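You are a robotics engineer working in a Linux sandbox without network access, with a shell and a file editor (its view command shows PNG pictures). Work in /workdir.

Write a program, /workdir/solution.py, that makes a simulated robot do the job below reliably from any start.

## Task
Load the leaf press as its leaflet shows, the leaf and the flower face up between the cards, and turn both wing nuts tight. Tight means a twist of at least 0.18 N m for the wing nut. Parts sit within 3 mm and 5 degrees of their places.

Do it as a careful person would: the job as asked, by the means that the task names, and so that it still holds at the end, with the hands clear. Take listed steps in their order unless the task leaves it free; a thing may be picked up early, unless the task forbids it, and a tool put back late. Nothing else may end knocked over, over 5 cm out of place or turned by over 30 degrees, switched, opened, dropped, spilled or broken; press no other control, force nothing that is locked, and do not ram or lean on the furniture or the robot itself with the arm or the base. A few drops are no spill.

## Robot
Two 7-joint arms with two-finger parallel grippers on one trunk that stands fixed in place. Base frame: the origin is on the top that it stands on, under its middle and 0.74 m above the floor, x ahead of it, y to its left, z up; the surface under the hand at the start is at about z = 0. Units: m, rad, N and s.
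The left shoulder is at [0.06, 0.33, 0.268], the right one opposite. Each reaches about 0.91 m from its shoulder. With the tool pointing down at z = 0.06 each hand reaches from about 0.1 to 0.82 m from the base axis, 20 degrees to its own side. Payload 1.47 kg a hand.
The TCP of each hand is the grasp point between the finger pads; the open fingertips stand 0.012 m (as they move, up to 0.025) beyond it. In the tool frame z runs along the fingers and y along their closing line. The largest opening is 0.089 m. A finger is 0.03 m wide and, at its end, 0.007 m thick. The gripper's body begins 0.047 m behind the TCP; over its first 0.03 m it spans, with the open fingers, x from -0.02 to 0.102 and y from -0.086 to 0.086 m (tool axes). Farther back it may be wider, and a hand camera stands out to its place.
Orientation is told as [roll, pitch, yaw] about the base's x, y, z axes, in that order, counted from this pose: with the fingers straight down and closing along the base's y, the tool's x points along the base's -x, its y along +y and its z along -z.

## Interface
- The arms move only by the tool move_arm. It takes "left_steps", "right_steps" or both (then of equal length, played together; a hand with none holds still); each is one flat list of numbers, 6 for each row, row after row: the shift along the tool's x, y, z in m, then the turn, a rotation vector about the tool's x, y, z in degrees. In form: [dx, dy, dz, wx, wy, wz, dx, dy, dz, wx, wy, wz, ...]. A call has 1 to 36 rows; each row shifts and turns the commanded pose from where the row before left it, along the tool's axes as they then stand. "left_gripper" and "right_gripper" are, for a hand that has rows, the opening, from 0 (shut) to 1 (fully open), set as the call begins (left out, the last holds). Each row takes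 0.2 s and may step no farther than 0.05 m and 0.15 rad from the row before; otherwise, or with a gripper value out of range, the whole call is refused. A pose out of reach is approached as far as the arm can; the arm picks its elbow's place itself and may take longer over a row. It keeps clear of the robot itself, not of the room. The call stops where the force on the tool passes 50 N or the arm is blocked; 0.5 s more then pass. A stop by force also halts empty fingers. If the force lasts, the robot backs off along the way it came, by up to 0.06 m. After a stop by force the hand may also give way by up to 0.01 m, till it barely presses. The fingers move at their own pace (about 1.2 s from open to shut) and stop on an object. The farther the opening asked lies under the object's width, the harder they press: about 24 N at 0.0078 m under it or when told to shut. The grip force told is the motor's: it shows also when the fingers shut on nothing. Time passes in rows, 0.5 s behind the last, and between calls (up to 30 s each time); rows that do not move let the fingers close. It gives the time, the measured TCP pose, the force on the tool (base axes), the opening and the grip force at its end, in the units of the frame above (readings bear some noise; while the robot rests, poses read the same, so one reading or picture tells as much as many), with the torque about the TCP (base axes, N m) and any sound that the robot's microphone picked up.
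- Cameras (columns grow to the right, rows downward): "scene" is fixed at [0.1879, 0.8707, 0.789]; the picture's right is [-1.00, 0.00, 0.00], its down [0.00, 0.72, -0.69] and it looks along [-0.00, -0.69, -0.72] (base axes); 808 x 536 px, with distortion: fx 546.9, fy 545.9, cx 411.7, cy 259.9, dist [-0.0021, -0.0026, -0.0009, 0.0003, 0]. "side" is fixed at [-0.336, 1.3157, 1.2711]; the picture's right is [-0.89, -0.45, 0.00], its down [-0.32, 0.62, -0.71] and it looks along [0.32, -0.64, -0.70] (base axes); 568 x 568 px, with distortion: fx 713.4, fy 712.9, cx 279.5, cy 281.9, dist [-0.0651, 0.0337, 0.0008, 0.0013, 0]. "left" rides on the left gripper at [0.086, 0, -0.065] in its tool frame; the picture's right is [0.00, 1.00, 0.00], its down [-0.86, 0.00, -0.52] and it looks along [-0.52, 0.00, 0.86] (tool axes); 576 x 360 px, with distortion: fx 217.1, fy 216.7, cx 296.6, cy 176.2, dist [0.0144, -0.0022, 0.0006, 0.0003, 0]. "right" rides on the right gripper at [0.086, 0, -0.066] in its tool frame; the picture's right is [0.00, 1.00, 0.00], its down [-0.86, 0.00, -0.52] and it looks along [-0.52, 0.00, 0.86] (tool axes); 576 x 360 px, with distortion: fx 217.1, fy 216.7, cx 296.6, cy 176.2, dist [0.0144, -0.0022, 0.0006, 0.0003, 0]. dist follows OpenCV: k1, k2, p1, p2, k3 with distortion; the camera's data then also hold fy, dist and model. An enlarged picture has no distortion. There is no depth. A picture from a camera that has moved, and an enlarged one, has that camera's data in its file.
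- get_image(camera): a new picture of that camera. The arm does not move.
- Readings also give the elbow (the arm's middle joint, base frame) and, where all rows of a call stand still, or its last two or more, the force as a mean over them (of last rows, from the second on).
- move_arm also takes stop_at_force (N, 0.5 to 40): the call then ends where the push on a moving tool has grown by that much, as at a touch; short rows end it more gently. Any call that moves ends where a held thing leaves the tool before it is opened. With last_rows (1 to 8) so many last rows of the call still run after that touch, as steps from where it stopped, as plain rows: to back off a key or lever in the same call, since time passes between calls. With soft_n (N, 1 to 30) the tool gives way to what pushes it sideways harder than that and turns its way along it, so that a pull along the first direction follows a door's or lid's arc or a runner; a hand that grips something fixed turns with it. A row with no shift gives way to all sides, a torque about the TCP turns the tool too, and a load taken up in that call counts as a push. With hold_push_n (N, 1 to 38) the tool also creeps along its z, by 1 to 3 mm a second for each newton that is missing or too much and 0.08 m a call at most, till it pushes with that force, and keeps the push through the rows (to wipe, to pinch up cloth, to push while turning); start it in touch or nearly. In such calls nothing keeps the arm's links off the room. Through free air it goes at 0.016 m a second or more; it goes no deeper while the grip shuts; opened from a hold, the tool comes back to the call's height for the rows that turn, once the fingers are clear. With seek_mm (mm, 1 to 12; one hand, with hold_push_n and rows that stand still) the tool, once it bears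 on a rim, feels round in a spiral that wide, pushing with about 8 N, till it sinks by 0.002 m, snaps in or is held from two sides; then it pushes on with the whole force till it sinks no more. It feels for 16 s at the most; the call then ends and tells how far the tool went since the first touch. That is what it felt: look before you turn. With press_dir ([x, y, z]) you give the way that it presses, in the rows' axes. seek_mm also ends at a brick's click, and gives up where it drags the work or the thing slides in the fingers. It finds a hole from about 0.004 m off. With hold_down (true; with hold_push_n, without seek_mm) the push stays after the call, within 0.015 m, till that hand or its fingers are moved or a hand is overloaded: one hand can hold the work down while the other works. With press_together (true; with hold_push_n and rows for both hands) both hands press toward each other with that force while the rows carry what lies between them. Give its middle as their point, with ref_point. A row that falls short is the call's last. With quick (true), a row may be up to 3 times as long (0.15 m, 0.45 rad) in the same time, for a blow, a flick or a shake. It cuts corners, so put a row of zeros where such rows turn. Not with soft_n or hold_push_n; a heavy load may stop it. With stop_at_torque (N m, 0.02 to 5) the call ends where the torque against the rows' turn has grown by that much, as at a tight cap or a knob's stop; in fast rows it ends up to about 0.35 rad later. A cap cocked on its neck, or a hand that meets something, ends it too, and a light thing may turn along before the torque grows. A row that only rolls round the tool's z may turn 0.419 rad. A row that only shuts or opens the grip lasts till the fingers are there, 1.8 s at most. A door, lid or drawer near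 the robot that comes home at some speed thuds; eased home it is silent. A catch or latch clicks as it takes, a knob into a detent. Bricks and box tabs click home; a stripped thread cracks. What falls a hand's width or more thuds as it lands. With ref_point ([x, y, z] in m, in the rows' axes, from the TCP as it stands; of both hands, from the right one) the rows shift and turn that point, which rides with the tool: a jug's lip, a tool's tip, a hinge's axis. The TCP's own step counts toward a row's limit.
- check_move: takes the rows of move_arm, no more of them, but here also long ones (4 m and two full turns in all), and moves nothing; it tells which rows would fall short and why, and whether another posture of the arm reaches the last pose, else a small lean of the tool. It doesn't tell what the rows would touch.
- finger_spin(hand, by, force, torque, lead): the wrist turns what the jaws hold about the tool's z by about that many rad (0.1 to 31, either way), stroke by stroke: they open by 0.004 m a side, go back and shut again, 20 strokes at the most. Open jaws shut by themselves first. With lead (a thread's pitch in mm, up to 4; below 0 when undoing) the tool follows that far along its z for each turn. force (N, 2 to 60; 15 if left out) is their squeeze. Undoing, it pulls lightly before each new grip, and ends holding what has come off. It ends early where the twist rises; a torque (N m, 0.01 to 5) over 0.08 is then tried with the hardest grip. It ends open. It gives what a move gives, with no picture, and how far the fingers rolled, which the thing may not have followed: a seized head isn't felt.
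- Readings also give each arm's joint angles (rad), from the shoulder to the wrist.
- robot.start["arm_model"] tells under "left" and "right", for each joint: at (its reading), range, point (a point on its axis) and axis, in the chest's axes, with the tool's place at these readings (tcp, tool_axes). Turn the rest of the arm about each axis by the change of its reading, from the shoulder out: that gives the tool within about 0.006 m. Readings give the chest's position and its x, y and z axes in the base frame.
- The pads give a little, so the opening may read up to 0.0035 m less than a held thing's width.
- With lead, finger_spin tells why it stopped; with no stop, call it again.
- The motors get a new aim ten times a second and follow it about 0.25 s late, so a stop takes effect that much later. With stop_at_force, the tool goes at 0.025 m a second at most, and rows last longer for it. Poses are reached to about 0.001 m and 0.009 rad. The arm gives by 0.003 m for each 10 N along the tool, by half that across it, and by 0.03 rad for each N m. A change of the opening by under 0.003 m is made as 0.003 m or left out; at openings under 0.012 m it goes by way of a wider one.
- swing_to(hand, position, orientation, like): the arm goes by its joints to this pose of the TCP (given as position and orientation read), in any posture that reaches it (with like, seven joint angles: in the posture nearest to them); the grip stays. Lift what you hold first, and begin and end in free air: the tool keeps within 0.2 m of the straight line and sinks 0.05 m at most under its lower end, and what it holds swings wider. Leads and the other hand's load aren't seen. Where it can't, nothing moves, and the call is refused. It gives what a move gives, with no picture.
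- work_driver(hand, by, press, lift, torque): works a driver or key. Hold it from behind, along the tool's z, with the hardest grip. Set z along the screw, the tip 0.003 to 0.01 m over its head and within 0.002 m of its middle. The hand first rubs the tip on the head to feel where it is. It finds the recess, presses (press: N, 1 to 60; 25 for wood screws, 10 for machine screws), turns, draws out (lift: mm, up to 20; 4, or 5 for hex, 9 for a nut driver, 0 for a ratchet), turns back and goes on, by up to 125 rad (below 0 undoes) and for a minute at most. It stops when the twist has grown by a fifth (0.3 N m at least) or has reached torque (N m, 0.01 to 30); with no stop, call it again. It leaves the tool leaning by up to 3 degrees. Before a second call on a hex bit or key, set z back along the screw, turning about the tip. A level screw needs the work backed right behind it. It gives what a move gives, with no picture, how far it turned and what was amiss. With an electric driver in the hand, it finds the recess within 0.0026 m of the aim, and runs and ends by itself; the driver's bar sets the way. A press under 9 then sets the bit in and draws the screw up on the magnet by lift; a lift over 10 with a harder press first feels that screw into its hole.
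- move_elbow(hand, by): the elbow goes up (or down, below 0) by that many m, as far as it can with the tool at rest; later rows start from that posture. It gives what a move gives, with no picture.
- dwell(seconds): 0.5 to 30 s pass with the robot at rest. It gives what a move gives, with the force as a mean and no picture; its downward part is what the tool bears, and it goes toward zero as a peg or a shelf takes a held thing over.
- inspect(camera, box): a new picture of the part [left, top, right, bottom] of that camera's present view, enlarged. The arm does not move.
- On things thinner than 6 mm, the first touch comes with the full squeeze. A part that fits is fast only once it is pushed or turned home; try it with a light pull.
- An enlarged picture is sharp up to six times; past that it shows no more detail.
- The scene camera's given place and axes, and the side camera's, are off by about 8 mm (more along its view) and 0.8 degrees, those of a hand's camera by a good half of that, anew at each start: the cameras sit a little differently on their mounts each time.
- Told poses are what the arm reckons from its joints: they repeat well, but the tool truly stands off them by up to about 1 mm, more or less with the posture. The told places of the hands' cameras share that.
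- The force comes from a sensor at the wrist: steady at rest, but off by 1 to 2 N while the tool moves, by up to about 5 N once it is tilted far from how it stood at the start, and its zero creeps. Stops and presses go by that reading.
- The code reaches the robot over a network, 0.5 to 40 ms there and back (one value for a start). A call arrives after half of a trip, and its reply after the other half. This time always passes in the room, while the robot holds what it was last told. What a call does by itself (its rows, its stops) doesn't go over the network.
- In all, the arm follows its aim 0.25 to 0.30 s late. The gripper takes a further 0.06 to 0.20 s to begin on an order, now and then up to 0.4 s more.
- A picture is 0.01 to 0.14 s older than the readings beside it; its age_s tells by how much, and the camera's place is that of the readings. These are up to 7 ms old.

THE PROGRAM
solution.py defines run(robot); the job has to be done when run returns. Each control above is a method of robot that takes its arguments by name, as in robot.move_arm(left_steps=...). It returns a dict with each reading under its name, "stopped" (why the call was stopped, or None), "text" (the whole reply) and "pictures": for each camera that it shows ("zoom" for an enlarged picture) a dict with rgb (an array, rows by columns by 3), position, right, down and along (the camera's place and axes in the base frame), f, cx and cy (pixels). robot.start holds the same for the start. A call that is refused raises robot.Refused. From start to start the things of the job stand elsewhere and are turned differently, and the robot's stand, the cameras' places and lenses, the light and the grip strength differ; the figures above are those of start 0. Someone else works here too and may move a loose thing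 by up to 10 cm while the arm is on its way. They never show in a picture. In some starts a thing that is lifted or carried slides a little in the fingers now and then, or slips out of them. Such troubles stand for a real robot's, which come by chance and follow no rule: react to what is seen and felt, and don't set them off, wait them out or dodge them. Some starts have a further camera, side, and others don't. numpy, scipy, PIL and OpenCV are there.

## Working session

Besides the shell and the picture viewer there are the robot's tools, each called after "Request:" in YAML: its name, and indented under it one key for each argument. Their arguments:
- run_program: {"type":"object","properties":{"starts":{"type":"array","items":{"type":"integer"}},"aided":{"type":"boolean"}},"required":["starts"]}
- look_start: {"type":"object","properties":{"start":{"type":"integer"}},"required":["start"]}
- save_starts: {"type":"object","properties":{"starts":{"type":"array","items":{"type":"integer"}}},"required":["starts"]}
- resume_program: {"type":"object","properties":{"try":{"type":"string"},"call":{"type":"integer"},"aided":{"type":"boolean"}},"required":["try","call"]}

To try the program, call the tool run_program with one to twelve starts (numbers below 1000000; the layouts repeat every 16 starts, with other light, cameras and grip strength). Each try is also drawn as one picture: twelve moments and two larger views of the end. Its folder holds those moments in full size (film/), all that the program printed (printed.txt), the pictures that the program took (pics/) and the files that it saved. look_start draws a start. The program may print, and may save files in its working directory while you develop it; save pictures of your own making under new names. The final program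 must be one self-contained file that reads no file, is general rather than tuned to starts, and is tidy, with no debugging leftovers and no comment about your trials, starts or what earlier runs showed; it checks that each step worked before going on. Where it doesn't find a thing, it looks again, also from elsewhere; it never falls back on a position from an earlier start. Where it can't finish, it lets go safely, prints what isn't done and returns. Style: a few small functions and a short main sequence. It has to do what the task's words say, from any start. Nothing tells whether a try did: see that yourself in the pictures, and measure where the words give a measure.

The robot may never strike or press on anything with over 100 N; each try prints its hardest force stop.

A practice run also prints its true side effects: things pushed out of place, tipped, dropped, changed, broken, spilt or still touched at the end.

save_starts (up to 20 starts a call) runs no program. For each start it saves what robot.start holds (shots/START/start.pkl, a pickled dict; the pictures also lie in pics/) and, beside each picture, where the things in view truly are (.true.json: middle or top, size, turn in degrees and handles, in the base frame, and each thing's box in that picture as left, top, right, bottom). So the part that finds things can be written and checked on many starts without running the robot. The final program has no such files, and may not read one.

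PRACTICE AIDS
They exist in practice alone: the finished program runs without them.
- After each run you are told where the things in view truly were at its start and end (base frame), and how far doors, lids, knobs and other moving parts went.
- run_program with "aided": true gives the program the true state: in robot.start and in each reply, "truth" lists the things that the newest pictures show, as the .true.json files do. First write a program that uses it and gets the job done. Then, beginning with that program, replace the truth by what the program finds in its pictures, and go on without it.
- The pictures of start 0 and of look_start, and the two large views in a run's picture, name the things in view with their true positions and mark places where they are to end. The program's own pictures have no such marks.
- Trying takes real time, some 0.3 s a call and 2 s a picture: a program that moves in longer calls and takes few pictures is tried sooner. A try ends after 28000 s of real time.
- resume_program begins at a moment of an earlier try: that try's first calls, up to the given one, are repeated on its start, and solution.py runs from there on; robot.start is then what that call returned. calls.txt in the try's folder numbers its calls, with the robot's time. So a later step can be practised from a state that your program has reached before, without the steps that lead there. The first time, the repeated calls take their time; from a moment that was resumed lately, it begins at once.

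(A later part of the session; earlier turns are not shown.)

```bash
cd /workdir/dev && cat src/b_vision.py
```

```text
# ---------------------------------------------------------------- vision

def camera_pose(picture):
    pose = np.eye(4)
    pose[:3] = np.column_stack([picture[key] for key in ("right", "down", "along", "position")])
    return pose


def tones(colours):
    """Brightness and warmth of colours, both logarithmic."""
    return np.log(colours + 10) @ np.float32([(1 / 3, 1), (1 / 3, 0), (1 / 3, -1)])


class View:
    """An undistorted picture from a hand camera, with the hand's pose."""

    def __init__(self, picture, arm):
        self.rgb = picture["rgb"].astype(np.float32)
        self.focal, self.centre = picture["f"], np.array([picture["cx"], picture["cy"]])
        self.arm, self.tool = arm, arm.pose()

    @property
    def camera(self):
        return self.tool @ self.arm.mount

    def colours(self, points):
        """The colours at a grid of points, NaN outside the picture."""
        seen = apply(inv(self.camera), points)
        pixels = self.focal * seen[..., :2] / np.maximum(seen[..., 2:], 1e-3) + self.centre
        return cv2.remap(self.rgb, pixels.astype(np.float32), None, cv2.INTER_LINEAR, borderValue=(np.nan,) * 3)

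    def patch(self, pose, xs, ys):
        """The pose's x-y plane as seen from straight above."""
        x, y = np.meshgrid(xs, ys, indexing="ij")
        return self.colours(apply(pose, np.dstack([x, y, 0 * x])))

    def shadings(self, kind):
        """The view itself and, for a card or the blue blotter, one shaded by warmth of colour,
        in which it outshines all that it may lie on."""
        yield self
        if kind in ("card", "flower"):
            warmth = tones(self.rgb)[..., 1] - self.arm.table_tone[1]
            level = 2 * np.clip(warmth, -0.05, 0.18) if kind == "card" else np.clip(-warmth, 0.1, 0.6) - 0.2
            shaded = copy(self)
            shaded.rgb = np.dstack([110 * np.exp(level)] * 3)
            yield shaded

    def onto(self, points, height):
        """Where the lines of sight through the points meet a level."""
        eye = self.camera[:3, 3]
        rays = np.asarray(points) - eye
        return eye + rays * (height - eye[2]) / rays[..., 2:]


def inflow(patch, soft):
    """Summed over a shape, this tells along how much of its outline it is brighter than its surroundings."""
    level = np.log(patch.sum(-1) + 30)
    seen = np.isfinite(level).astype(np.float32)
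    level = cv2.GaussianBlur(np.nan_to_num(level), None, 1.4) / (cv2.GaussianBlur(seen, None, 1.4) + 1e-6)
    gx, gy = np.gradient(level) * seen
    size = np.sqrt(gx * gx + gy * gy + soft * soft)
    return -np.gradient(gx / size, axis=0) - np.gradient(gy / size, axis=1)


def summed(flow, inside):
    """The flow summed over a shape at every place; inside is the depth within the shape in pixels."""
    return cv2.filter2D(flow, -1, np.clip(inside + 0.5, 0, 1).astype(np.float32), borderType=cv2.BORDER_CONSTANT)


def outlines(view, size, around, reach, least):
    """(score, pose) of the bright rectangles of this size near a place, best first."""
    cell = 0.0025
    axis = np.arange(-reach - 0.12, reach + 0.12, cell)
    flow = inflow(view.patch(flat(*around), axis, axis), 0.025)
    x, y = np.mgrid[-46:47, -46:47]
    yaws = np.arange(0, PI, PI / 60)
    scores = np.array([summed(flow, np.minimum(size[0] / 2 / cell - abs(x * np.cos(a) + y * np.sin(a)),
                                               size[1] / 2 / cell - abs(y * np.cos(a) - x * np.sin(a))))
                       for a in yaws]) * cell / (2 * size[0] + 2 * size[1])
    top = scores.max(0)
    peaks = np.argwhere((top > least) & (top == cv2.dilate(top, np.ones((17, 17)))))
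    found = [(top[i, j], flat(*around) @ flat(axis[i], axis[j], 0, yaws[scores[:, i, j].argmax()]))
             for i, j in peaks if max(abs(axis[i]), abs(axis[j])) <= reach]
    return sorted(found, key=lambda item: -item[0])


def classify(view, pose, share=0.6):
    """A slab's kind by its face, and its pose with x toward the leaf's tip or the flower's head."""
    xs = np.linspace(-0.07, 0.07, 57)
    face = view.patch(pose, xs, np.linspace(-0.022, 0.022, 23))
    if np.isnan(face).mean() > 0.4:
        return Thing("unknown", pose)
    rim = face[:, [0, 1, -2, -1]]
    seen = tones(rim[np.isfinite(rim).all(2)]) - view.arm.table_tone
    nearest = norm((seen[:, None] - [tone for _, *tone in TONES]) * (1, 7), axis=2).argmin(1)
    (kind, votes), = Counter(TONES[i][0] for i in nearest).most_common(1)
    rim, middle = np.nanmedian(rim, (0, 1)), np.nanmedian(face[:, 9:14], (0, 1))
    if kind == "wood":
        pale = (tones(rim) - view.arm.table_tone) @ (1, -3) > 0
        kind = "board" if middle.sum() < 0.88 * rim.sum() else "base" if pale else "card"
    if kind not in SIZE or votes < share * len(seen) or kind == "leaf" and middle[1] < 1.03 * middle[::2].max():
        return Thing("unknown", pose)
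    ink = (norm(face - rim, axis=2) > 0.25 * rim.mean()).mean(1)
    return Thing(kind, pose if ink @ xs >= 0 else pose @ flat(0, 0, 0, PI))


def is_kind(thing, kind):
    """Whether a slab looks like this kind. Light may make a card and the base look alike."""
    return thing.kind == kind or {thing.kind, kind} == {"card", "base"}


def covers(thing, pose, margin):
    """Whether the pose's middle lies over the slab."""
    return bool(np.all(abs(apply(inv(thing.pose), pose[:3, 3])[:2]) < np.array(SIZE[thing.kind][:2]) / 2 + margin))


def table_tone(views):
    xs, ys = np.linspace(0.15, 0.45, 40), np.linspace(-0.3, 0.3, 80)
    return np.nanmedian([tones(view.patch(flat(0, view.tool[1, 3], 0), xs, ys)) for view in views], (0, 1, 2))


def find_slabs(views, kind, heights, least):
    """Slabs of this kind's size at these heights in pictures taken from high up, the clearest first."""
    found = []
    for view, height in product(views, heights):
        for shading in view.shadings(kind):
            for score, pose in outlines(shading, SIZE[kind], (0.3, view.tool[1, 3], height), 0.3, least):
                thing = classify(view, pose)
                if thing.kind != "unknown":
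                    found.append((score - 0.05 * abs(pose[1, 3] - view.tool[1, 3]) - height, thing))
    slabs = []
    for _, thing in sorted(found, key=lambda item: -item[0]):
        if not any(other.kind == thing.kind and covers(other, thing.pose, 0.005)
                   and abs(other.pose[:3, 0] @ thing.pose[:3, 0]) > 0.97 for other in slabs):
            slabs.append(thing); thing.score = _
    return slabs


def edge_rays(view, pose, size, reach, bright, flank=0.0):
    """Lines of sight (camera frame) to the edges near a slab's outline, each with the side (nx, ny, distance,
    width of its flank as seen) that it belongs to, and the number of places searched. Sides whose flank faces
    the camera count only if the flank's height is given."""
    eye = apply(inv(pose), view.camera[:3, 3])
    rays, sides, searched = [np.zeros((0, 3))], [], 0
    for axis, sign in product((0, 1), (1, -1)):
        half = size[axis] / 2
        if sign * eye[axis] > half + 0.1 * eye[2] and not flank:
            continue
        band = np.clip((sign * eye[axis] - half) / max(eye[2], 0.01), 0, 2) * flank
        offsets = np.arange(-reach, reach + band + 1e-6, 0.0002)
        points = np.zeros((40 if axis else 16, len(offsets), 3))
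        points[..., axis] = sign * (half + offsets)
        points[..., 1 - axis] = np.linspace(-1, 1, len(points))[:, None] * (size[1 - axis] / 2 - 0.004)
        slope = np.gradient(cv2.GaussianBlur(view.colours(apply(pose, points)), (9, 1), 1.5), axis=1)
        slope = -slope.sum(2) if bright else abs(slope).sum(2)
        seen = ~np.isnan(slope).any(1)
        slope, points = slope[seen], points[seen]
        peak, top = slope.argmax(1), slope.max(1)
        weight = np.maximum(slope - top[:, None] / 2, 0) * (abs(np.arange(len(offsets)) - peak[:, None]) < 8)
        good = (top > 1.5) & (peak > 1) & (peak < len(offsets) - 2)
        hits = (points * weight[..., None]).sum(1)[good] / weight.sum(1)[good, None]
        rays.append(apply(inv(view.camera) @ pose, hits))
        sides += [(sign * (axis == 0), sign * (axis == 1), half, band)] * len(hits)
        searched += seen.sum()
    return np.vstack(rays), np.array(sides).reshape(-1, 4), searched


def misfit(camera, pose, rays, sides):
    """How far, in mm, each line of sight passes from its side of the slab."""
    camera = inv(pose) @ camera
    rays = rays @ camera[:3, :3].T
    hits = camera[:2, 3] - rays[:, :2] * camera[2, 3] / rays[:, 2:]
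    beyond = (hits * sides[:, :2]).sum(1) - sides[:, 2]
    return (beyond - 0.9 * np.clip(beyond, 0, sides[:, 3])) * 1000


def nudged(pose, change):
    """The pose shifted by three numbers in mm and turned by three in hundredths of a radian."""
    return pose @ rigid(change[:3] / 1000, change[3:] / 100)


def fit_slab(views, pose, size, free, reaches, bright=True, flank=0.0):
    """Fit a slab's outline to the pictures' edges. Gives the share of the outline that matches, and the pose."""
    for reach in reaches:
        seen = [(view.camera, *edge_rays(view, pose, size, reach, bright, flank)) for view in views]

        def errors(x):
            moved = nudged(pose, x * free)
            return np.concatenate([misfit(camera, moved, rays, sides) for camera, rays, sides, _ in seen] + [x / 30])

        result = least_squares(errors, np.zeros(6), loss="cauchy", f_scale=reach * 150, max_nfev=30)
        pose = nudged(pose, result.x * free)
    return (abs(result.fun[:-6]) < 0.6).sum() / max(sum(searched for *_, searched in seen), 40), pose


def best(fits):
    return max(fits, key=lambda fit: fit[0])


def slab_outline(kind):
    """Points all over a slab's underside."""
    return np.array(list(product(np.linspace(-0.5, 0.5, 15), (-0.5, 0, 0.5), (-1,)))) * SIZE[kind]


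def lying_fits(views, thing):
    """(match, pose) for a slab about where it is thought to lie, from ever steeper first guesses."""
    size = length, width, thickness = SIZE[thing.kind]
    for roll, shaded in product((0, 0.35, 0.7, 1.0), zip(*[view.shadings(thing.kind) for view in views])):
        for _, rough in outlines(shaded[0], (length, width * np.cos(roll)), thing.pose[:3, 3], 0.04, 0.45)[:2]:
            for side, pitch in product((1, -1) if roll else (1,), (0, 0.15, -0.15)):
                pose = facing(rough, thing.pose[:3, 0]) @ rigid(turn=(side * roll, pitch, 0))
                _, pose = fit_slab(shaded, pose, size, [1] * 6, (0.012, 0.006, 0.003), True, thickness)
                match, pose = fit_slab(views, pose, size, [1] * 6, (0.002, 0.002), False, thickness)
                if (-0.004 < apply(pose, slab_outline(thing.kind))[:, 2].min() < STUD_TOP + 0.005
                        and any(is_kind(classify(view, pose), thing.kind) for view in views)):
                    yield match, pose


def fit_lying(views, thing):
    """The exact pose of a slab that lies, perhaps aslant, about where it is thought to; None if there is none."""
    fits = [(0.55, None)]
    for fit in lying_fits(views, thing):
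        fits.append(fit)
        if fit[0] > 0.88:
            break
    _, found = best(fits)
    log('lying',thing.kind,_,*(() if found is None else (found[:3,3],np.degrees(yaw_of(found)),np.degrees(np.arcsin(found[2,:2])),VERSUS(views,found))))
    return found


def find_disc(view, pose, radius, reach, hole=False):
    """The middle of a bright disc, or of a hole, near the pose and in its plane; None if there is none."""
    cell = 0.0001
    axis = np.arange(-reach - radius - 0.001, reach + radius + 0.001, cell)
    patch = view.patch(pose, axis, axis)
    flow = inflow(abs(patch - np.nanmedian(patch, (0, 1))) if hole else patch, 0.015)
    x, y = np.mgrid[-41:42, -41:42]
    score = summed(flow, radius / cell - np.hypot(x, y)) * cell / (2 * PI * radius)
    i, j = np.unravel_index(score.argmax(), score.shape)
    log('hole' if hole else 'stud',score[i,j],round(axis[i]*1e3,1),round(axis[j]*1e3,1))
    return apply(pose, (axis[i], axis[j], 0)) if score[i, j] > (0.45 if hole else 0.6) else None


def solve_mount(views, slab):
    """The camera's true place on its hand, from several views of a slab that lies flat at a known height."""
    seen, size = [], SIZE[slab.kind]
    for view in views:
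        found = [item for rise in np.linspace(-0.016, 0.016, 5)
                 for item in outlines(view, size, slab.pose[:3, 3] + (0, 0, rise), 0.035, 0.6)]
        if not found:
            raise Mishap("the card is not where it was")
        rough = facing(best(found)[1], slab.pose[:3, 0])
        _, pose = fit_slab([view], rough, size, [1] * 6, (0.008, 0.004, 0.002))
        seen.append((view.camera, *edge_rays(view, pose, size, 0.002, True)[:2]))

    def errors(x):
        pose = slab.pose @ flat(x[6] / 1000, x[7] / 1000, 0, x[8] / 100)
        return np.concatenate([misfit(nudged(camera, x[:6]), pose, *edges) for camera, *edges in seen] + [x / 20])

    result = least_squares(errors, np.zeros(9), loss="cauchy", f_scale=0.5)
    log('mount',result.x,np.percentile(abs(result.fun),[50,85]),len(seen))
    if np.percentile(abs(result.fun), 85) > 0.7:
        raise Mishap("the views of the card do not agree")
    return nudged(views[0].arm.mount, result.x[:6])


def find_leaflets(views):
    """Points along the front foot of the white leaflets that stand at the back of the table."""
    xs, ys, points = np.arange(0.3, 0.56, 0.004), np.arange(-0.14, 0.141, 0.004), []
    for view in views:
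        patch = view.patch(flat(0, view.tool[1, 3], 0), xs, ys).min(2)
        white = patch > 2.2 * np.nanmedian(view.rgb.min(2))
        _, labels = cv2.connectedComponents((white | np.isnan(patch) | (xs[:, None] > 0.55)).astype(np.uint8))
        standing = (white & (labels == labels[-1, 0])).astype(np.uint8)
        standing = cv2.morphologyEx(standing, cv2.MORPH_OPEN, np.ones((1, 5)))
        points += [(xs[column.argmax()], view.tool[1, 3] + y) for column, y in zip(standing.T, ys) if column.any()]
    return np.array(points + [(0.53, y) for y in np.arange(-0.4, 0.41, 0.02)])


def brassiness(patch):
    """By how much each place is yellower than the wood around, be it in shade or gleaming."""
    red, green, blue = np.moveaxis(patch, -1, 0)
    deep, pale = (green - blue) / (green + blue + 20), 2 * (2 * green - red - blue) / (red + green + blue + 30)
    return np.nan_to_num(np.maximum(deep - np.nanmedian(deep), (pale - np.nanmedian(pale)) * (red > green)))


def find_nuts(views, press, press_top):
    """Small brass things in pictures taken from high up, on the table or on the press."""
    axis, found = np.arange(-0.3, 0.3, 0.0015), []
    for view in views:
        middle = flat(0.3, view.tool[1, 3], HUB_RADIUS)
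        patch = view.patch(middle, axis, axis)
        brass = (brassiness(patch) > 0.16) & (patch[..., 0] > 1.2 * np.nanmedian(patch[..., 0]))
        blobs = cv2.morphologyEx(brass.astype(np.uint8), cv2.MORPH_CLOSE, np.ones((3, 3)))
        _, _, stats, centres = cv2.connectedComponentsWithStats(blobs)
        for (*_, wide, high, area), (j, i) in zip(stats[1:], centres[1:]):
            if 25 < area < 400 and 10 < max(wide, high) < 50:
                point = apply(middle, (axis[int(i)], axis[int(j)], 0))
                raised = flat(*view.onto(point, press_top + HUB_RADIUS)[:2], press_top)
                found.append((abs(axis[int(j)]), raised if covers(press, raised, 0) else flat(*point[:2], 0)))
    nuts = []
    for _, pose in sorted(found, key=lambda item: item[0]):
        if all(apart(pose, nut.pose) > 0.022 for nut in nuts):
            nuts.append(Thing("nut", pose))
    return nuts


@cache
def nut_pieces():
    """The nut as three convex sets of points: the hub and the two wings."""
    turns = np.linspace(0, 2 * PI, 20, endpoint=False)
    hub = [(HUB_RADIUS * np.cos(a), HUB_RADIUS * np.sin(a), z) for a in turns for z in (0, HUB_HEIGHT)]
    wing = np.array([(r, y * WING_THICKNESS / 2, z) for r, z in WING_OUTLINE for y in (-1, 1)])
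    return np.array(hub), wing, wing * (-1, 1, 1)


def bridged(mask):
    """The mask with narrow gaps, such as gleams leave, filled in."""
    return cv2.morphologyEx(mask, cv2.MORPH_CLOSE, BRUSH)


def brass_mask(patch, margin, glare):
    """The shapes that are brassier than the margin or brighter than the glare, filled in."""
    brass = ((brassiness(patch) > margin) | (patch[..., 1] > glare)).astype(np.uint8)
    shapes, _ = cv2.findContours(bridged(cv2.morphologyEx(brass, cv2.MORPH_OPEN, np.ones((3, 3)))),
                                 cv2.RETR_EXTERNAL, cv2.CHAIN_APPROX_NONE)
    filled = cv2.drawContours(np.zeros(brass.shape, np.float32), shapes, -1, 1, cv2.FILLED)
    return cv2.GaussianBlur(filled, None, 1.5)


def nut_stencil(view, place, pose):
    """On the fine grid about a place: positive within the outline of a nut at the pose, negative on a rim around it."""
    drawn = np.zeros([len(FINE_AXIS)] * 2, np.uint8)
    for piece in nut_pieces():
        pixels = (view.onto(apply(pose, piece), place[2])[:, 1::-1] - place[1::-1] - FINE_AXIS[0]) / FINE_CELL
        cv2.fillConvexPoly(drawn, cv2.convexHull(np.round(pixels * 16).astype(np.int32)), 1, shift=4)
    drawn = bridged(drawn)
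    return (2.0 * drawn - cv2.dilate(drawn, BRUSH)) / max(drawn.sum(), 1)


def match_nut(view, place, mask, level, tip, roll):
    """(match, pose) of the nut on a level, so tipped and rolled, that fits the mask best. The pose omits the roll."""
    def placed(x):
        middle = view.onto(place + (x[0] / 1000, x[1] / 1000, 0), level + HUB_RADIUS)
        return flat(*middle, x[2] / 20) @ rigid(turn=(tip, 0, 0)) @ flat(0, 0, -HUB_RADIUS, roll)

    turns = np.arange(0, 2 * PI if tip else PI, PI / 12) * 20
    remoteness = 4 * np.hypot(*np.meshgrid(FINE_AXIS, FINE_AXIS))
    scores = np.array([cv2.filter2D(mask, -1, nut_stencil(view, place, placed((0, 0, turn)))[70:-70, 70:-70],
                                    borderType=cv2.BORDER_CONSTANT) for turn in turns]) - remoteness
    k, i, j = np.unravel_index(scores.argmax(), scores.shape)
    rough = np.array([FINE_AXIS[i] * 1000, FINE_AXIS[j] * 1000, turns[k]])
    options = {"initial_simplex": np.vstack([rough, rough + np.eye(3)]), "xatol": 0.05, "fatol": 1e-3}
    result = minimize(lambda x: -(nut_stencil(view, place, placed(x)) * mask).sum(), rough,
                      method="Nelder-Mead", options=options)
    return -result.fun - remoteness[i, j], placed(result.x) @ flat(0, 0, 0, -roll)


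def fit_nut(view, place, levels):
    """The exact pose of a nut near a place, on one of the levels, from its outline; None if there is none."""
    patch = view.patch(flat(*place), FINE_AXIS, FINE_AXIS)
    masks = [brass_mask(patch, margin, glare) for margin, glare in ((0.11, 255), (0.06, 255), (0.11, 230))]
    attitudes = ((0, 0), (PI / 2 + NUT_DROOP, 0), (PI / 2, 0), (PI / 2, NUT_ROLL), (PI / 2, -NUT_ROLL))
    fits = [match_nut(view, place, mask, level, *attitude)
            for mask, level, attitude in product(masks, levels, attitudes) if mask.sum() > 500]
    log('nut',*([(m,p[:3,3],np.degrees(yaw_of(p)),p[:3,2]) for m,p in [best(fits)]][0] if fits else (0,)))
    return best(fits + [(0.62, None)])[1]
```

```bash
cd /workdir/dev && cat nl.sh; cat lg.sh; ls -d /workdir/*/ | head -20; ls -d /workdir/tries/* 2>/dev/null | tail -20
```

```text
#!/bin/bash
d=$(ls -d /workdir/runs/*_start$1 | tail -1); awk '/^pic/{p=$2;next} /^DONE (L6|layer 6)/{on=1} !on{next} /^(lying|nut|survey)/{printf "p%s ",p} {print}' $d/log.txt | grep -vE '^(stud|hole|mount|press|choose (check|look)|stroke|  step|in hand|lowered|held| \*)' | sed -E 's/ +/ /g; s/stopped short: stopped in row [0-9]+ \([a-z]+ hand\)//; s/; the commanded pose.*//; s/([0-9]\.[0-9]{3})[0-9]+/\1/g; s/\[ /[/g; s/ \]/]/g' | cut -c1-${C:-130}
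#!/bin/bash
d=$(ls -d /workdir/runs/*_start$1 | tail -1); grep -v '^pic' $d/log.txt | cut -c1-${C:-210}
/workdir/dev/
/workdir/pics/
/workdir/runs/
/workdir/shots/
/workdir/start0/
```

```bash
cd /workdir/runs && ls -d 059* 056* 045* 2>/dev/null; for d in 059* 056* ; do echo == $d; awk '/^DONE layer 6/{on=1} !on{next} /^(nut|took|action|MISHAP)/{print}' $d/log.txt | awk '/^nut/{last=$0;next} /^took/{print last; print; next} {print}' | sed -E 's/ +/ /g; s/([0-9]\.[0-9]{4})[0-9]+/\1/g' | grep -B1 -A2 -E 'took [0-9.e-]+ 0\.033' | grep -E '^(nut|took|MISHAP)' | cut -c1-120; done
```

```text
045_start112
045_start113
045_start114
045_start115
045_start116
045_start117
045_start118
045_start119
056_start120
056_start121
056_start122
056_start123
056_start124
056_start125
056_start126
056_start127
059_start130
059_start132
059_start133
059_start138
059_start139
059_start140
059_start141
059_start142
== 059_start130
nut 0.896 [ 0.3363 -0.0704 0.007 ] 11.65 [ 0.2019 -0.9794 0. ]
took 0.0328 0.033 16.3 0.0022 0.0042 [-1.3 0.6 3.5]
nut 0.8556 [ 0.2372 -0.1629 0.045 ] -0.56 [0. 0. 1.]
nut 0.8996 [ 0.4062 -0.1404 0.007 ] -88.51 [-0.9997 -0.026 0. ]
took 0.0272 0.033 0.9 0.0021 0.0042 [-0.6 1.6 3.4]
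MISHAP wing nut 2 the fingers did not close on the part
nut 0.9009 [ 0.4111 -0.205 0.007 ] -97.72 [-0.9909 0.1343 0. ]
took 0.032 0.033 16.1 0.0020 0.0042 [-0.1 -0.4 2.5]
nut 0.8284 [ 0.2362 -0.1557 0.045 ] 18.54 [0. 0. 1.]
== 059_start132
nut 0.8977 [0.3334 0.2413 0.007 ] -176.4 [-0.0628 0.998 0. ]
took 0.0327 0.033 15.8 0.0020 0.0042 [-0.4 -0.6 2.3]
nut 0.8397 [0.2272 0.1411 0.045 ] 150.7 [0. 0. 1.]
nut 0.8981 [0.44 0.1371 0.007 ] -91.81 [-0.9995 0.0316 0. ]
took 0.0327 0.033 16.7 0.0012 0.0042 [1.2 -2.6 2.7]
nut 0.8544 [0.2311 0.1439 0.045 ] -1.4 [0. 0. 1.]
== 059_start133
nut 0.8895 [ 0.343 -0.2242 0.007 ] 106.5 [0.9588 0.284 0. ]
took 0.032 0.033 18.4 0.0028 0.0042 [-0.4 0 3]
MISHAP wing nut 1 the left arm stopped short (out of reach)
nut 0.8914 [ 0.4096 -0.1244 0.007 ] 11.87 [ 0.2057 -0.9786 0. ]
took 0.0326 0.033 16.3 0.0022 0.0042 [-0.1 -0.1 2.9]
nut 0.8564 [ 0.1907 -0.1623 0.045 ] 1.16 [0. 0. 1.]
== 059_start138
nut 0.8997 [ 0.3155 -0.1671 0.007 ] -178.4 [-0.028 0.9996 0. ]
took 0.032 0.033 17.6 0.0020 0.0042 [-0.7 -0.8 2.6]
nut 0.8411 [ 0.1582 -0.1421 0.045 ] 9.759 [0. 0. 1.]
== 059_start139
nut 0.8801 [ 0.3409 -0.0809 0.007 ] -49.02 [-0.7549 -0.6558 0. ]
took 0.0328 0.033 25.4 0.0021 0.0042 [-1 -0.6 2.3]
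nut 0.8951 [ 0.1899 -0.0746 0.052 ] 87.67 [ 0.9992 -0.0406 0. ]
took 0.032 0.033 17.9 0.0025 0.0042 [-1.2 -0.6 1.9]
nut 0.8375 [ 0.1983 -0.075 0.045 ] 99.23 [0. 0. 1.]
nut 0.8869 [ 0.3187 -0.1349 0.007 ] 7.235 [ 0.1259 -0.992 0. ]
took 0.0328 0.033 17.9 0.0017 0.0042 [0.9 1.2 2.3]
nut 0.8362 [ 0.2031 -0.0765 0.045 ] 84.76 [0. 0. 1.]
== 059_start140
nut 0.8756 [ 0.369 -0.1808 0.007 ] 146.1 [0.5579 0.8299 0. ]
took 0.0328 0.033 17.7 0.0020 0.0042 [-0.9 1.6 2.4]
nut 0.836 [ 0.1973 -0.1442 0.045 ] 148.4 [0. 0. 1.]
nut 0.8957 [ 0.1857 -0.1354 0.052 ] 84.25 [ 0.995 -0.1001 0. ]
took 0.032 0.033 17.6 0.0027 0.0042 [1.1 0.6 1.9]
nut 0.83 [ 0.1957 -0.1356 0.045 ] 127.2 [0. 0. 1.]
== 059_start141
nut 0.8712 [ 0.34 -0.1632 0.007 ] -39.41 [-0.6349 -0.7726 0. ]
took 0.0328 0.033 17.8 0.0017 0.0042 [-0.1 0.8 2.3]
MISHAP wing nut 1 the left arm stopped short (out of reach)
nut 0.8904 [ 0.4039 -0.0377 0.007 ] -169 [-0.1907 0.9816 0. ]
took 0.0328 0.033 17.6 0.0019 0.0042 [1.6 0 2]
MISHAP wing nut 2 the left arm stopped short (out of reach)
== 059_start142
nut 0.8676 [0.3613 0.1111 0.007 ] -133.6 [-0.7244 0.6894 0. ]
took 0.0328 0.033 28.1 0.0020 0.0042 [-1.2 -0.6 2.4]
nut 0.8967 [0.2648 0.0453 0.052 ] 92.63 [0.9989 0.0459 0. ]
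took 0.0268 0.033 0 0.0028 0.0042 [-0.4 -0.4 -0.1]
MISHAP wing nut 1 the fingers did not close on the part
nut 0.866 [ 0.377 -0.0062 0.007 ] 137.4 [0.6769 0.7361 0. ]
took 0.0328 0.033 16.7 0.0020 0.0042 [-0.4 -0.8 3.1]
nut 0.8268 [0.2588 0.0454 0.045 ] 120.1 [0. 0. 1.]
== 056_start120
nut 0.8944 [ 0.3407 -0.0877 0.007 ] -24.78 [-0.4191 -0.908 0. ]
took 0.0327 0.033 16.4 0.0020 0.0042 [-0.3 -0.1 3.2]
nut 0.8346 [ 0.1995 -0.0401 0.045 ] 29.78 [0. 0. 1.]
nut 0.889 [ 0.4182 -0.1104 0.007 ] 31.54 [ 0.5231 -0.8523 0. ]
took 0.0327 0.033 16.5 0.0021 0.0042 [-0.4 0.4 3]
nut 0.8405 [ 0.1971 -0.0414 0.045 ] 28.28 [0. 0. 1.]
== 056_start121
nut 0.879 [0.4333 0.1594 0.007 ] -141.5 [-0.6228 0.7824 0. ]
took 0.0329 0.033 17 0.0019 0.0042 [-0.8 0.2 3.5]
nut 0.8212 [0.2295 0.1414 0.045 ] 150.2 [0. 0. 1.]
== 056_start122
nut 0.8874 [ 0.3176 -0.1677 0.007 ] -178.7 [-0.0232 0.9997 0. ]
took 0.0328 0.033 16.5 0.0016 0.0042 [0.4 0.6 2.6]
nut 0.819 [ 0.1602 -0.1429 0.045 ] 27.43 [0. 0. 1.]
nut 0.8651 [ 0.3188 -0.2511 0.007 ] -150.3 [-0.4949 0.869 0. ]
took 0.0328 0.033 15.9 0.0016 0.0042 [-0.4 0 3.5]
nut 0.8096 [ 0.1574 -0.1244 0.045 ] 30.55 [0. 0. 1.]
== 056_start123
nut 0.8709 [ 0.3401 -0.0798 0.007 ] -49.57 [-0.7612 -0.6485 0. ]
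took 0.0326 0.033 27.5 0.0015 0.0042 [-0.1 0.4 2.9]
nut 0.8573 [ 0.1907 -0.0739 0.052 ] 84.08 [ 0.9947 -0.1031 0. ]
took 0.032 0.033 15.8 0.0022 0.0042 [0.2 -1.2 2.5]
MISHAP wing nut 1 the left arm stopped short: stopped in row 20 (left hand): the held thing left the tool; the commanded
nut 0.8909 [ 0.3178 -0.1339 0.007 ] 6.949 [ 0.121 -0.9927 0. ]
took 0.0326 0.033 16.1 0.0016 0.0042 [0.2 0.5 2.5]
nut 0.8182 [ 0.2071 -0.0727 0.045 ] 118.1 [0. 0. 1.]
== 056_start124
nut 0.8859 [ 0.3693 -0.1807 0.007 ] 145.2 [0.5713 0.8208 0. ]
took 0.0328 0.033 15.6 0.0015 0.0042 [1.1 0.2 2.4]
nut 0.8398 [ 0.1961 -0.1413 0.045 ] 150.5 [0. 0. 1.]
nut 0.8684 [ 0.1932 -0.1368 0.052 ] 82.29 [ 0.9909 -0.1342 0. ]
took 0.032 0.033 17.9 0.0023 0.0042 [0.3 1 4.1]
MISHAP wing nut 2 the left arm stopped short: stopped in row 20 (left hand): the held thing left the tool; the commanded
nut 0.8723 [ 0.2125 -0.115 0.045 ] 26.51 [0. 0. 1.]
took 0.0328 0.033 28.4 0.0025 0.0042 [0.2 0.4 4]
nut 0.842 [ 0.2009 -0.1359 0.045 ] 115.8 [0. 0. 1.]
== 056_start125
nut 0.8794 [ 0.3396 -0.1626 0.007 ] -40.75 [-0.6528 -0.7576 0. ]
took 0.0328 0.033 16.5 0.0022 0.0042 [-0.7 0.3 2.6]
MISHAP wing nut 1 the left arm stopped short: out of reach
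nut 0.8908 [ 0.4054 -0.0375 0.007 ] -169.4 [-0.1834 0.983 0. ]
took 0.0328 0.033 16.1 0.0021 0.0042 [-0.3 1.5 1.5]
MISHAP wing nut 2 the left arm stopped short: out of reach
== 056_start126
nut 0.856 [0.3606 0.1091 0.007 ] -134.3 [-0.7161 0.698 0. ]
took 0.032 0.033 20.9 0.0022 0.0042 [-1 -1.1 4.7]
nut 0.8466 [0.2654 0.0457 0.052 ] 92.2 [0.9993 0.0383 0. ]
took 0.032 0.033 19.9 0.0028 0.0042 [-0.5 -0.6 5.3]
MISHAP wing nut 1 the right arm stopped short: stopped in row 3 (right hand): the held thing left the tool; the commande
MISHAP wing nut 1 no hand reaches to take nut 1
nut 0.8424 [0.2831 0.039 0.052 ] 112.6 [0.9233 0.384 0. ]
took 0.032 0.033 19.6 0.0028 0.0042 [-0.9 -1.9 4.5]
MISHAP wing nut 1 the right arm stopped short: stopped in row 20 (right hand): the held thing left the tool; the command
nut 0.8941 [0.2733 0.0512 0.0557] 56.5 [ 0.7065 -0.4677 -0.5312]
took 0.0328 0.033 20.1 0.0030 0.0042 [-0.6 0.4 3.1]
nut 0.8497 [0.2693 0.0558 0.052 ] 29.4 [ 0.4909 -0.8712 0. ]
took 0.032 0.033 19.8 0.0028 0.0042 [-0.1 -0.4 3.2]
MISHAP wing nut 1 the left arm stopped short: stopped in row 7 (left hand): the held thing left the tool; the commanded 
nut 0.8397 [0.3241 0.0385 0.007 ] 50.25 [ 0.7689 -0.6394 0. ]
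took 0.032 0.033 20.2 0.0019 0.0042 [-1.1 -2.7 4.5]
MISHAP wing nut 1 the right arm stopped short: stopped in row 20 (right hand): the held thing left the tool; the command
nut 0.8792 [ 0.3779 -0.0067 0.007 ] 137.2 [0.6792 0.7339 0. ]
took 0.0328 0.033 20.3 0.0021 0.0042 [0 -1 3.1]
nut 0.7955 [0.2754 0.0483 0.045 ] 120.5 [0. 0. 1.]
nut 0.8691 [0.2232 0.0225 0.007 ] -94.2 [-0.9973 0.0733 0. ]
took 0.032 0.033 20.1 0.0021 0.0042 [0.1 -0.5 2.9]
nut 0.8182 [0.256 0.0306 0.045 ] 139.4 [0. 0. 1.]
== 056_start127
nut 0.891 [0.285 0.1325 0.007 ] -76.87 [-0.9739 -0.2272 0. ]
took 0.0329 0.033 16.3 0.0022 0.0042 [-0.3 -0.5 3]
nut 0.8194 [0.2193 0.0226 0.045 ] 149 [0. 0. 1.]
```

```bash
cd /workdir/dev && ./lg.sh 142 | grep -n -B12 -A14 -m1 MISHAP | cut -c1-190; echo; ./lg.sh 133 | grep -n -B14 -A16 -m1 'MISHAP layer 6' | cut -c1-190
```

```text
15-lowered 0.004808 [0.8 -0.1 0] [0.02 0.11 0.02]
16-choose check layer 1 right 0.001216 [ 0.2723  0.0471  0.15    1.5384 -0.     -0.    ] 1
17-stud 0.9921 -0.2 -0.2
18-press 0.9911 [0.2717 0.0469] 87.89 -0.01353
19-check card 0.875 0.28 [ 0.6902 -0.642   1.1347]
20-DONE layer 1 (card) 130.1 222.9
21-choose take layer 2 right 0.00606 [ 0.2225 -0.2124  0.032  -0.2094 -0.      0.    ] 4
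22-action load_slab
23-stud 0.991 -0 0.1
24-press 0.9911 [0.2719 0.047 ] 87.98 -0.1317
25-lying leaf 1 [ 0.221  -0.2117  0.0172] -10.77 [-0.062   0.1618] 
26-took 0.05 0.056 0 0 0.004657 [0.4 -0.3 0.2]
27:MISHAP layer 2 (leaf) the fingers did not close on the part
28-survey leaf 0.95(222,-212,-12) card 0.93(340,400,0) card 0.92(340,312,0) flower 0.95(340,227,0) board 0.94(400,535,53) nut 0.00(354,116,0) nut 0.00(382,0,0) base 0.00(267,46,87)
29-choose take layer 2 right 0.01077 [ 0.2225 -0.2126  0.032   2.9322 -0.      0.    ] 4
30-action load_slab
31-stud 0.9917 6.3 0.1
32-press 0.9911 [0.2726 0.0471] 87.81 -0.06804
33-lying leaf 1 [ 0.221  -0.2118  0.0172] -10.84 [-0.088  -0.1505] 
34-took 0.056 0.056 16.4 0 0.004657 [0.2 0 0.3]
35-hole 0.9898 -0 0.2
36-in hand 0.9773 [-0.      0.4201 -0.1792] [-0.     -1.8827 -1.983 ]
37- * 401.7 right [ 0.2724  0.0472  0.0415 -1.6126  0.003  -0.    ] [0.1 0.1 0.2] elb 0.543 stopped in row 27 (right hand): the force on the tool changed by as much as was asked; the command
38-lowered 0.005308 [0.1 0.1 0.2] [0.01 -0.03 0.02]
39-choose check layer 2 right 0.001207 [ 0.2726  0.0471  0.15    1.5325 -0.      0.    ] 1
40-stud 0.9892 -0.9 0.1
41-press 0.8839 [0.2717 0.0472] 87.81 0.1115

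89-lying board 1 [0.3003 0.3296 0.0214] 82.98 [ -2.0912 -13.6631] 
90-choose take layer 6 left 0.01676 [ 0.295   0.3156  0.0365 -1.689   0.2385 -0.0368] 12
91-action restage
92-choose shift the board left 0.009616 [ 0.2969  0.3305  0.036  -1.689   0.2385 -0.0368] 4
93-grasp -3.269e-34 7.017e-15
94-lying board 1 [0.3003 0.3294 0.0221] 82.58 [ -2.1128 -14.2604] 
95- * 506.4 left [ 0.28    0.3349  0.105  -1.6949  0.2479 -0.0384] [-0.1 -0.2 0.3] elb 0.27  []
96- * 508.7 left [ 0.2886  0.3324  0.0711 -1.6949  0.2479 -0.0384] [0 -0.3 0] elb 0.1952  []
97- * 509.8 left [ 0.2884  0.3324  0.0711 -1.6949  0.2479 -0.0384] [-0.1 -0.3 0.2] elb 0.1952  []
98- * 515.8 left [ 0.2897  0.3324  0.0666 -1.6949  0.2479 -0.0384] [-0.4 0.1 0] elb 0.2139  []
99- * 516.9 left [ 0.2887  0.3324  0.0711 -1.695   0.2479 -0.0374] [0 -0.3 0.4] elb 0.222  []
100- * 518.1 left [ 0.2887  0.3324  0.0711 -1.695   0.2479 -0.0374] [0 -0.2 0.2] elb 0.222  []
101- * 518.8 left [ 0.2887  0.3324  0.0711 -1.695   0.2479 -0.0374] [-0.3 -0.2 0.3] elb 0.222  []
102-took 0.0499 0.056 0 0 0.004657 [-0.3 -0.2 0.3]
103:MISHAP layer 6 (board) the fingers did not close on the part
104- * 519.8 left [ 0.2887  0.3324  0.0711 -1.695   0.2479 -0.0374] [-0.1 -0.2 0] elb 0.222  []
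105- * 521.3 left [ 0.2885  0.3326  0.1505 -1.6949  0.2479 -0.0384] [-0.3 0.1 0.1] elb 0.2599  []
106- * 522.4 left [ 0.2895  0.3326  0.1506 -1.695   0.2479 -0.0374] [-0.2 -0.3 0.1] elb 0.2609  []
107-survey board 0.92(300,328,-99) nut 0.00(349,-221,0) nut 0.00(409,-133,0) base 0.00(192,-167,-21)
108-choose look at the board left 0.009042 [ 0.3     0.3284  0.145  -1.7279 -0.     -0.    ] 1
109-lying board 0.9955 [0.3004 0.3296 0.0223] -97.37 [ 2.1492 14.1074] 
110-choose take layer 6 left 0.01598 [ 0.2988  0.3454  0.0363 -1.6948  0.2463 -0.0379] 6
111-action restage
112-choose shift the board left 0.01298 [ 0.2988  0.3454  0.0363 -1.6948  0.2463 -0.0379] 7
113-grasp -0.015 7.017e-15
114-lying board 1 [0.3002 0.3291 0.0223] -97.48 [ 1.7369 14.2564] 
115- * 655.2 left [ 0.2812  0.3495  0.1043 -1.6998  0.2449 -0.0313] [0.2 -0.3 0.5] elb 0.318  []
116- * 657.6 left [ 0.2897  0.3472  0.0705 -1.6979  0.2429 -0.0303] [-0.1 -0.2 0.5] elb 0.315  []
117- * 658.7 left [ 0.2896  0.347   0.0706 -1.6979  0.2439 -0.0303] [-0.1 -0.3 0.9] elb 0.3152  []
118-took 0.056 0.056 24.3 0 0.004657 [0.1 0.3 0.9]
119- * 670.7 left [ 0.2983  0.3449  0.0947 -1.6999  0.2429 -0.0303] [-0.1 -0.1 -0.5] elb 0.313  []
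```

```bash
cd /workdir/runs/059_start142 && ls | grep -v '^v[0-9]' | head -20; awk '$0 ~ /t ?= ?2[3-9][0-9]|  2[3-9][0-9]\./' calls.txt | head -5; head -3 calls.txt | cut -c1-200
```

```text
calls.txt
cp_0_0.pkl
cp_1_0.pkl
cp_2_0.pkl
cp_3_0.pkl
cp_4_0.pkl
cp_5_0.pkl
cp_6_0.pkl
cp_6_1.pkl
cp_6_2.pkl
film
film.png
log.txt
pics
printed.txt
solution.py
1 6.2 s move_arm
2 7.5 s swing_to
3 8.6 s move_arm
```

```bash
cd /workdir/runs/059_start142 && awk '$2>222 && $2<300' calls.txt | tr '\n' ';' | cut -c1-1500; echo; awk '$2>335 && $2<385' calls.txt | tr '\n' ';' | cut -c1-1200
```

```text
134 222.9 s move_arm;135 222.9 s inspect;136 223.0 s inspect;137 223.4 s check_move;138 223.4 s check_move;139 223.4 s check_move;140 223.4 s check_move;141 224.4 s move_arm;142 225.6 s swing_to;143 226.7 s move_arm;144 227.5 s move_arm;145 227.5 s inspect;146 227.5 s inspect;147 232.6 s move_arm;148 233.8 s move_arm;149 234.5 s move_arm;150 234.5 s inspect;151 234.6 s check_move;152 235.9 s move_arm;153 235.9 s inspect;154 237.4 s move_arm;155 238.8 s move_arm;156 240.1 s move_arm;157 242.5 s move_arm;158 243.6 s move_arm;159 249.6 s move_arm;160 250.7 s move_arm;161 251.9 s move_arm;162 252.6 s move_arm;163 253.6 s move_arm;164 255.2 s move_arm;165 256.5 s move_arm;166 263.6 s move_arm;167 266.2 s swing_to;168 267.4 s move_arm;169 272.7 s move_arm;170 274.6 s swing_to;171 275.8 s move_arm;172 276.6 s move_arm;173 276.6 s inspect;174 280.5 s move_arm;175 282.1 s swing_to;176 283.2 s move_arm;177 284.0 s move_arm;178 284.0 s inspect;179 287.5 s move_arm;180 289.0 s swing_to;181 290.1 s move_arm;182 290.9 s move_arm;183 290.9 s inspect;184 297.5 s move_arm;185 299.4 s move_arm;

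204 340.5 s move_arm;205 342.7 s swing_to;206 343.8 s move_arm;207 344.6 s move_arm;208 344.6 s inspect;209 344.6 s inspect;210 352.6 s move_arm;211 354.5 s move_arm;212 355.7 s move_arm;213 356.4 s move_arm;214 356.4 s inspect;215 356.5 s check_move;216 357.8 s move_arm;217 357.8 s inspect;218 359.3 s move_arm;219 360.7 s move_arm;220 362.0 s move_arm;221 364.4 s move_arm;222 365.5 s move_arm;223 366.7 s move_arm;224 367.9 s move_arm;225 369.0 s move_arm;226 375.0 s move_arm;227 376.1 s move_arm;228 378.0 s move_arm;229 378.8 s move_arm;230 379.9 s move_arm;231 381.3 s move_arm;
```

```bash
cd /workdir && cp solution.py dev/sol_debug_059.py && cat > solution.py <<'EOF'
import numpy as np
def run(robot):
    s=robot.start
    print(s['right_position'],s['right_orientation'],s['right_grip_width'],s['right_gripper_force'],s['right_contact_force'])
    r=robot.get_image(camera='right')
    print([(t['name'],t['centre']) for t in r.get('truth',[]) if 'leaf' in t['name']])
    r=robot.move_arm(right_steps=[0]*6,right_gripper=0.05/0.089)
    print(r['text'][:1500])
    r=robot.get_image(camera='right')
EOF
```

```text
(no output)
```

Request:
resume_program:
  try: "059_start142"
  call: 160
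  aided: true

```text
start 142: the program ran to its end; ended at 252 s after 3 calls; force stops 0; side effects: none; picture: runs/060_start142/film.png
truly, at the start (base frame, m): press base middle [0.272, 0.047, 0.027], turned -92.0 degrees; corrugated card middle [0.339, 0.314, 0.016], turned 0.0 degrees; leaf blotter middle [0.221, -0.212, 0.016], turned -11.0 degrees; corrugated card middle [0.34, 0.4, 0.016], turned 0.0 degrees; flower blotter middle [0.339, 0.228, 0.016], turned 0.0 degrees; corrugated card middle [0.237, -0.127, 0.016], turned -11.0 degrees; top board middle [0.403, 0.533, 0.019], turned -125.0 degrees; wing nut middle [0.355, 0.117, 0.007], turned -133.0 degrees; wing nut middle [0.383, 0.0, 0.007], turned 137.0 degrees; long slatted rest middle [0.339, 0.357, 0.007], turned -90.0 degrees; leaf press leaflet middle [0.587, 0.146, 0.133], turned -80.0 degrees; short slatted rest middle [0.229, -0.17, 0.007], turned -101.0 degrees; root brew flagon middle [0.377, -0.375, 0.068], turned -90.0 degrees; airlock bell middle [0.252, -0.325, 0.016], turned -90.0 degrees; mesh screen middle [0.357, 0.761, 0.06], turned 0.0 degrees; yellow bung middle [0.262, -0.395, 0.014], turned -90.0 degrees
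truly, at the end (base frame, m): press base middle [0.272, 0.047, 0.027], turned -92.0 degrees; corrugated card middle [0.339, 0.314, 0.016], turned 0.0 degrees; leaf blotter middle [0.221, -0.212, 0.016], turned -11.0 degrees; corrugated card middle [0.34, 0.4, 0.016], turned 0.0 degrees; flower blotter middle [0.339, 0.228, 0.016], turned 0.0 degrees; corrugated card middle [0.273, 0.048, 0.018], turned 88.0 degrees; top board middle [0.403, 0.533, 0.019], turned -125.0 degrees; wing nut middle [0.355, 0.117, 0.007], turned -133.0 degrees; wing nut middle [0.383, 0.0, 0.007], turned 137.0 degrees; short slatted rest middle [0.229, -0.17, 0.007], turned -101.0 degrees; airlock bell middle [0.252, -0.325, 0.016], turned -90.0 degrees; yellow bung middle [0.262, -0.395, 0.014], turned -90.0 degrees; root brew flagon middle [0.377, -0.375, 0.068], turned -90.0 degrees; mesh screen middle [0.357, 0.761, 0.06], turned 0.0 degrees; mesh screen middle [0.357, 0.797, 0.06], turned 0.0 degrees; mesh screen middle [0.357, 0.833, 0.06], turned 0.0 degrees
[0.2209, -0.2123, 0.0658] [-0.003, 0.003, 2.956] 0.068 0.1 [0.4, -0.1, 0.2]
[('leaf blotter', [0.221, -0.212, 0.016])]
t: 251.9
left_position: [0.2853, 0.7198, 0.3508]
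left_orientation: [0.002, -0.002, -2.141]
left_contact_force: [-0.4, 0.0, -0.1]
left_mean force: [-0.45, -0.05, -0.08]
left_moment: [0.01, -0.07, 0.0]
left_grip_width: 0.0888
left_gripper_force: 0.0
left_joint angles: [-0.974, -0.093, -0.07, 1.791, -0.005, 1.445, -0.042]
left_elbow: [0.0711, 0.3531, 0.565]
right_position: [0.2209, -0.2123, 0.0658]
right_orientation: [-0.003, 0.003, 2.956]
right_contact_force: [0.4, -0.1, 0.2]
right_mean force: [0.32, -0.18, 0.19]
right_moment: [0.02, 0.06, 0.01]
right_grip_width: 0.05
right_gripper_force: 0.0
right_joint angles: [0.386, -0.782, 0.407, 3.159, 0.415, 0.763, 0.56]
right_elbow: [-0.1081, -0.3762, 0.51]
right joints allow a turn about the tool's z of: [0.0, -4.538]
chest position: [0.0001, 0.0, 0.2681]
chest axes: [[1.0, 0.0, 0.0], [0.0, 1.0, 0.0], [0.0, 0.0, 1.0]]
```

```bash
cd /workdir/dev && ./lg.sh 130 | grep -B9 -A3 'took 0.0272' | cut -c1-170; ./lg.sh 142 | grep -B9 -A5 'took 0.0268' | cut -c1-170
```

```text
choose look at a stud left 0.002615 [ 0.1498 -0.0902  0.114  -1.5708 -0.      0.    ] 1
nut 0
stud 0.9414 1.5 13.3
choose look at a nut left 0.004212 [ 0.3479 -0.0931  0.1    -0.7854 -0.      0.    ] 1
nut 0.8695 [ 0.4055 -0.1406  0.007 ] -90.51 [-1.      0.0089  0.    ]
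choose take nut 2 left 0.0177 [ 0.3831 -0.1404  0.026   3.1326 -0.     -0.    ] 4
action move_nut 0.033 0.004
nut 0.8996 [ 0.4062 -0.1404  0.007 ] -88.51 [-0.9997 -0.026   0.    ]
 * 1403 left [ 0.3839 -0.1417  0.0239 -3.1166  0.002   0.002 ] [-0.6 0.2 1.4] elb 0.476 stopped in row 27 (left hand): the force on the tool changed by as much as was ask
took 0.0272 0.033 0.9 0.002191 0.004291 [-0.6 1.6 3.4]
MISHAP wing nut 2 the fingers did not close on the part
survey nut 0.00(402,-205,0) base 0.00(235,-162,-9)
choose look at a stud right 0.006575 [ 0.102  -0.1973  0.114   0.7854 -0.     -0.    ] 1grep: /workdir/runs/060_start142/log.txt: No such file or directory
```

```bash
cd /workdir/runs && awk '$2>1385 && $2<1412' 059_start130/calls.txt | tr '\n' ';'; echo; grep -v '^pic' 059_start142/log.txt | grep -B9 -A8 'took 0.0268' | cut -c1-170
```

```text
960 1386.7 s move_arm;961 1388.0 s move_arm;962 1388.0 s inspect;963 1392.1 s move_arm;964 1393.6 s move_arm;965 1395.9 s move_arm;966 1397.0 s move_arm;967 1403.1 s move_arm;968 1404.2 s move_arm;969 1405.0 s move_arm;970 1406.1 s move_arm;971 1407.8 s move_arm;972 1409.3 s move_arm;
nut 0
stud 0.98 0.1 -0.4
choose look at a nut right 0.002688 [ 0.2241 -0.0007  0.111   0.7854 -0.     -0.    ] 1
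nut 0.8749 [0.2645 0.0452 0.052 ] 92.19 [0.9993 0.0382 0.    ]
choose take nut 1 right 0.01591 [ 0.287   0.0461  0.071   0.0382 -0.     -0.    ] 4
action move_nut 0.033 0.004
nut 0.8967 [0.2648 0.0453 0.052 ] 92.63 [0.9989 0.0459 0.    ]
 * 783.5 right [ 0.2874  0.0465  0.0696  0.0486 -0.     -0.003 ] [0.1 0.1 0.4] elb 0.5481 stopped in row 27 (right hand): the force on the tool changed by as much as was 
 * 785.4 right [0.2869 0.0461 0.071  0.0466 0.     0.    ] [-1 -0.5 1.4] elb 0.549 stopped in row 1 (right hand): the held thing left the tool; the commanded pose is now 
took 0.0268 0.033 0 0.002891 0.004291 [-0.4 -0.4 -0.1]
MISHAP wing nut 1 the fingers did not close on the part
survey nut 0.00(213,-20,0) nut 0.00(382,0,0) nut 0.00(264,45,92) base 0.00(272,47,89)
choose look at a stud right 0.003344 [ 0.2244  0.085   0.114   0.7854 -0.     -0.    ] 1
nut 0
stud 0.9598 2.8 0
choose look at a nut right 0.004137 [ 0.2718 -0.0224  0.112   1.5708 -0.      0.    ] 1
nut 0.653 [0.2275 0.0004 0.045 ] 91.79 [0. 0. 1.]
nut 0.8907 [ 0.2144 -0.0191  0.    ] 99.31 [0. 0. 1.]
```

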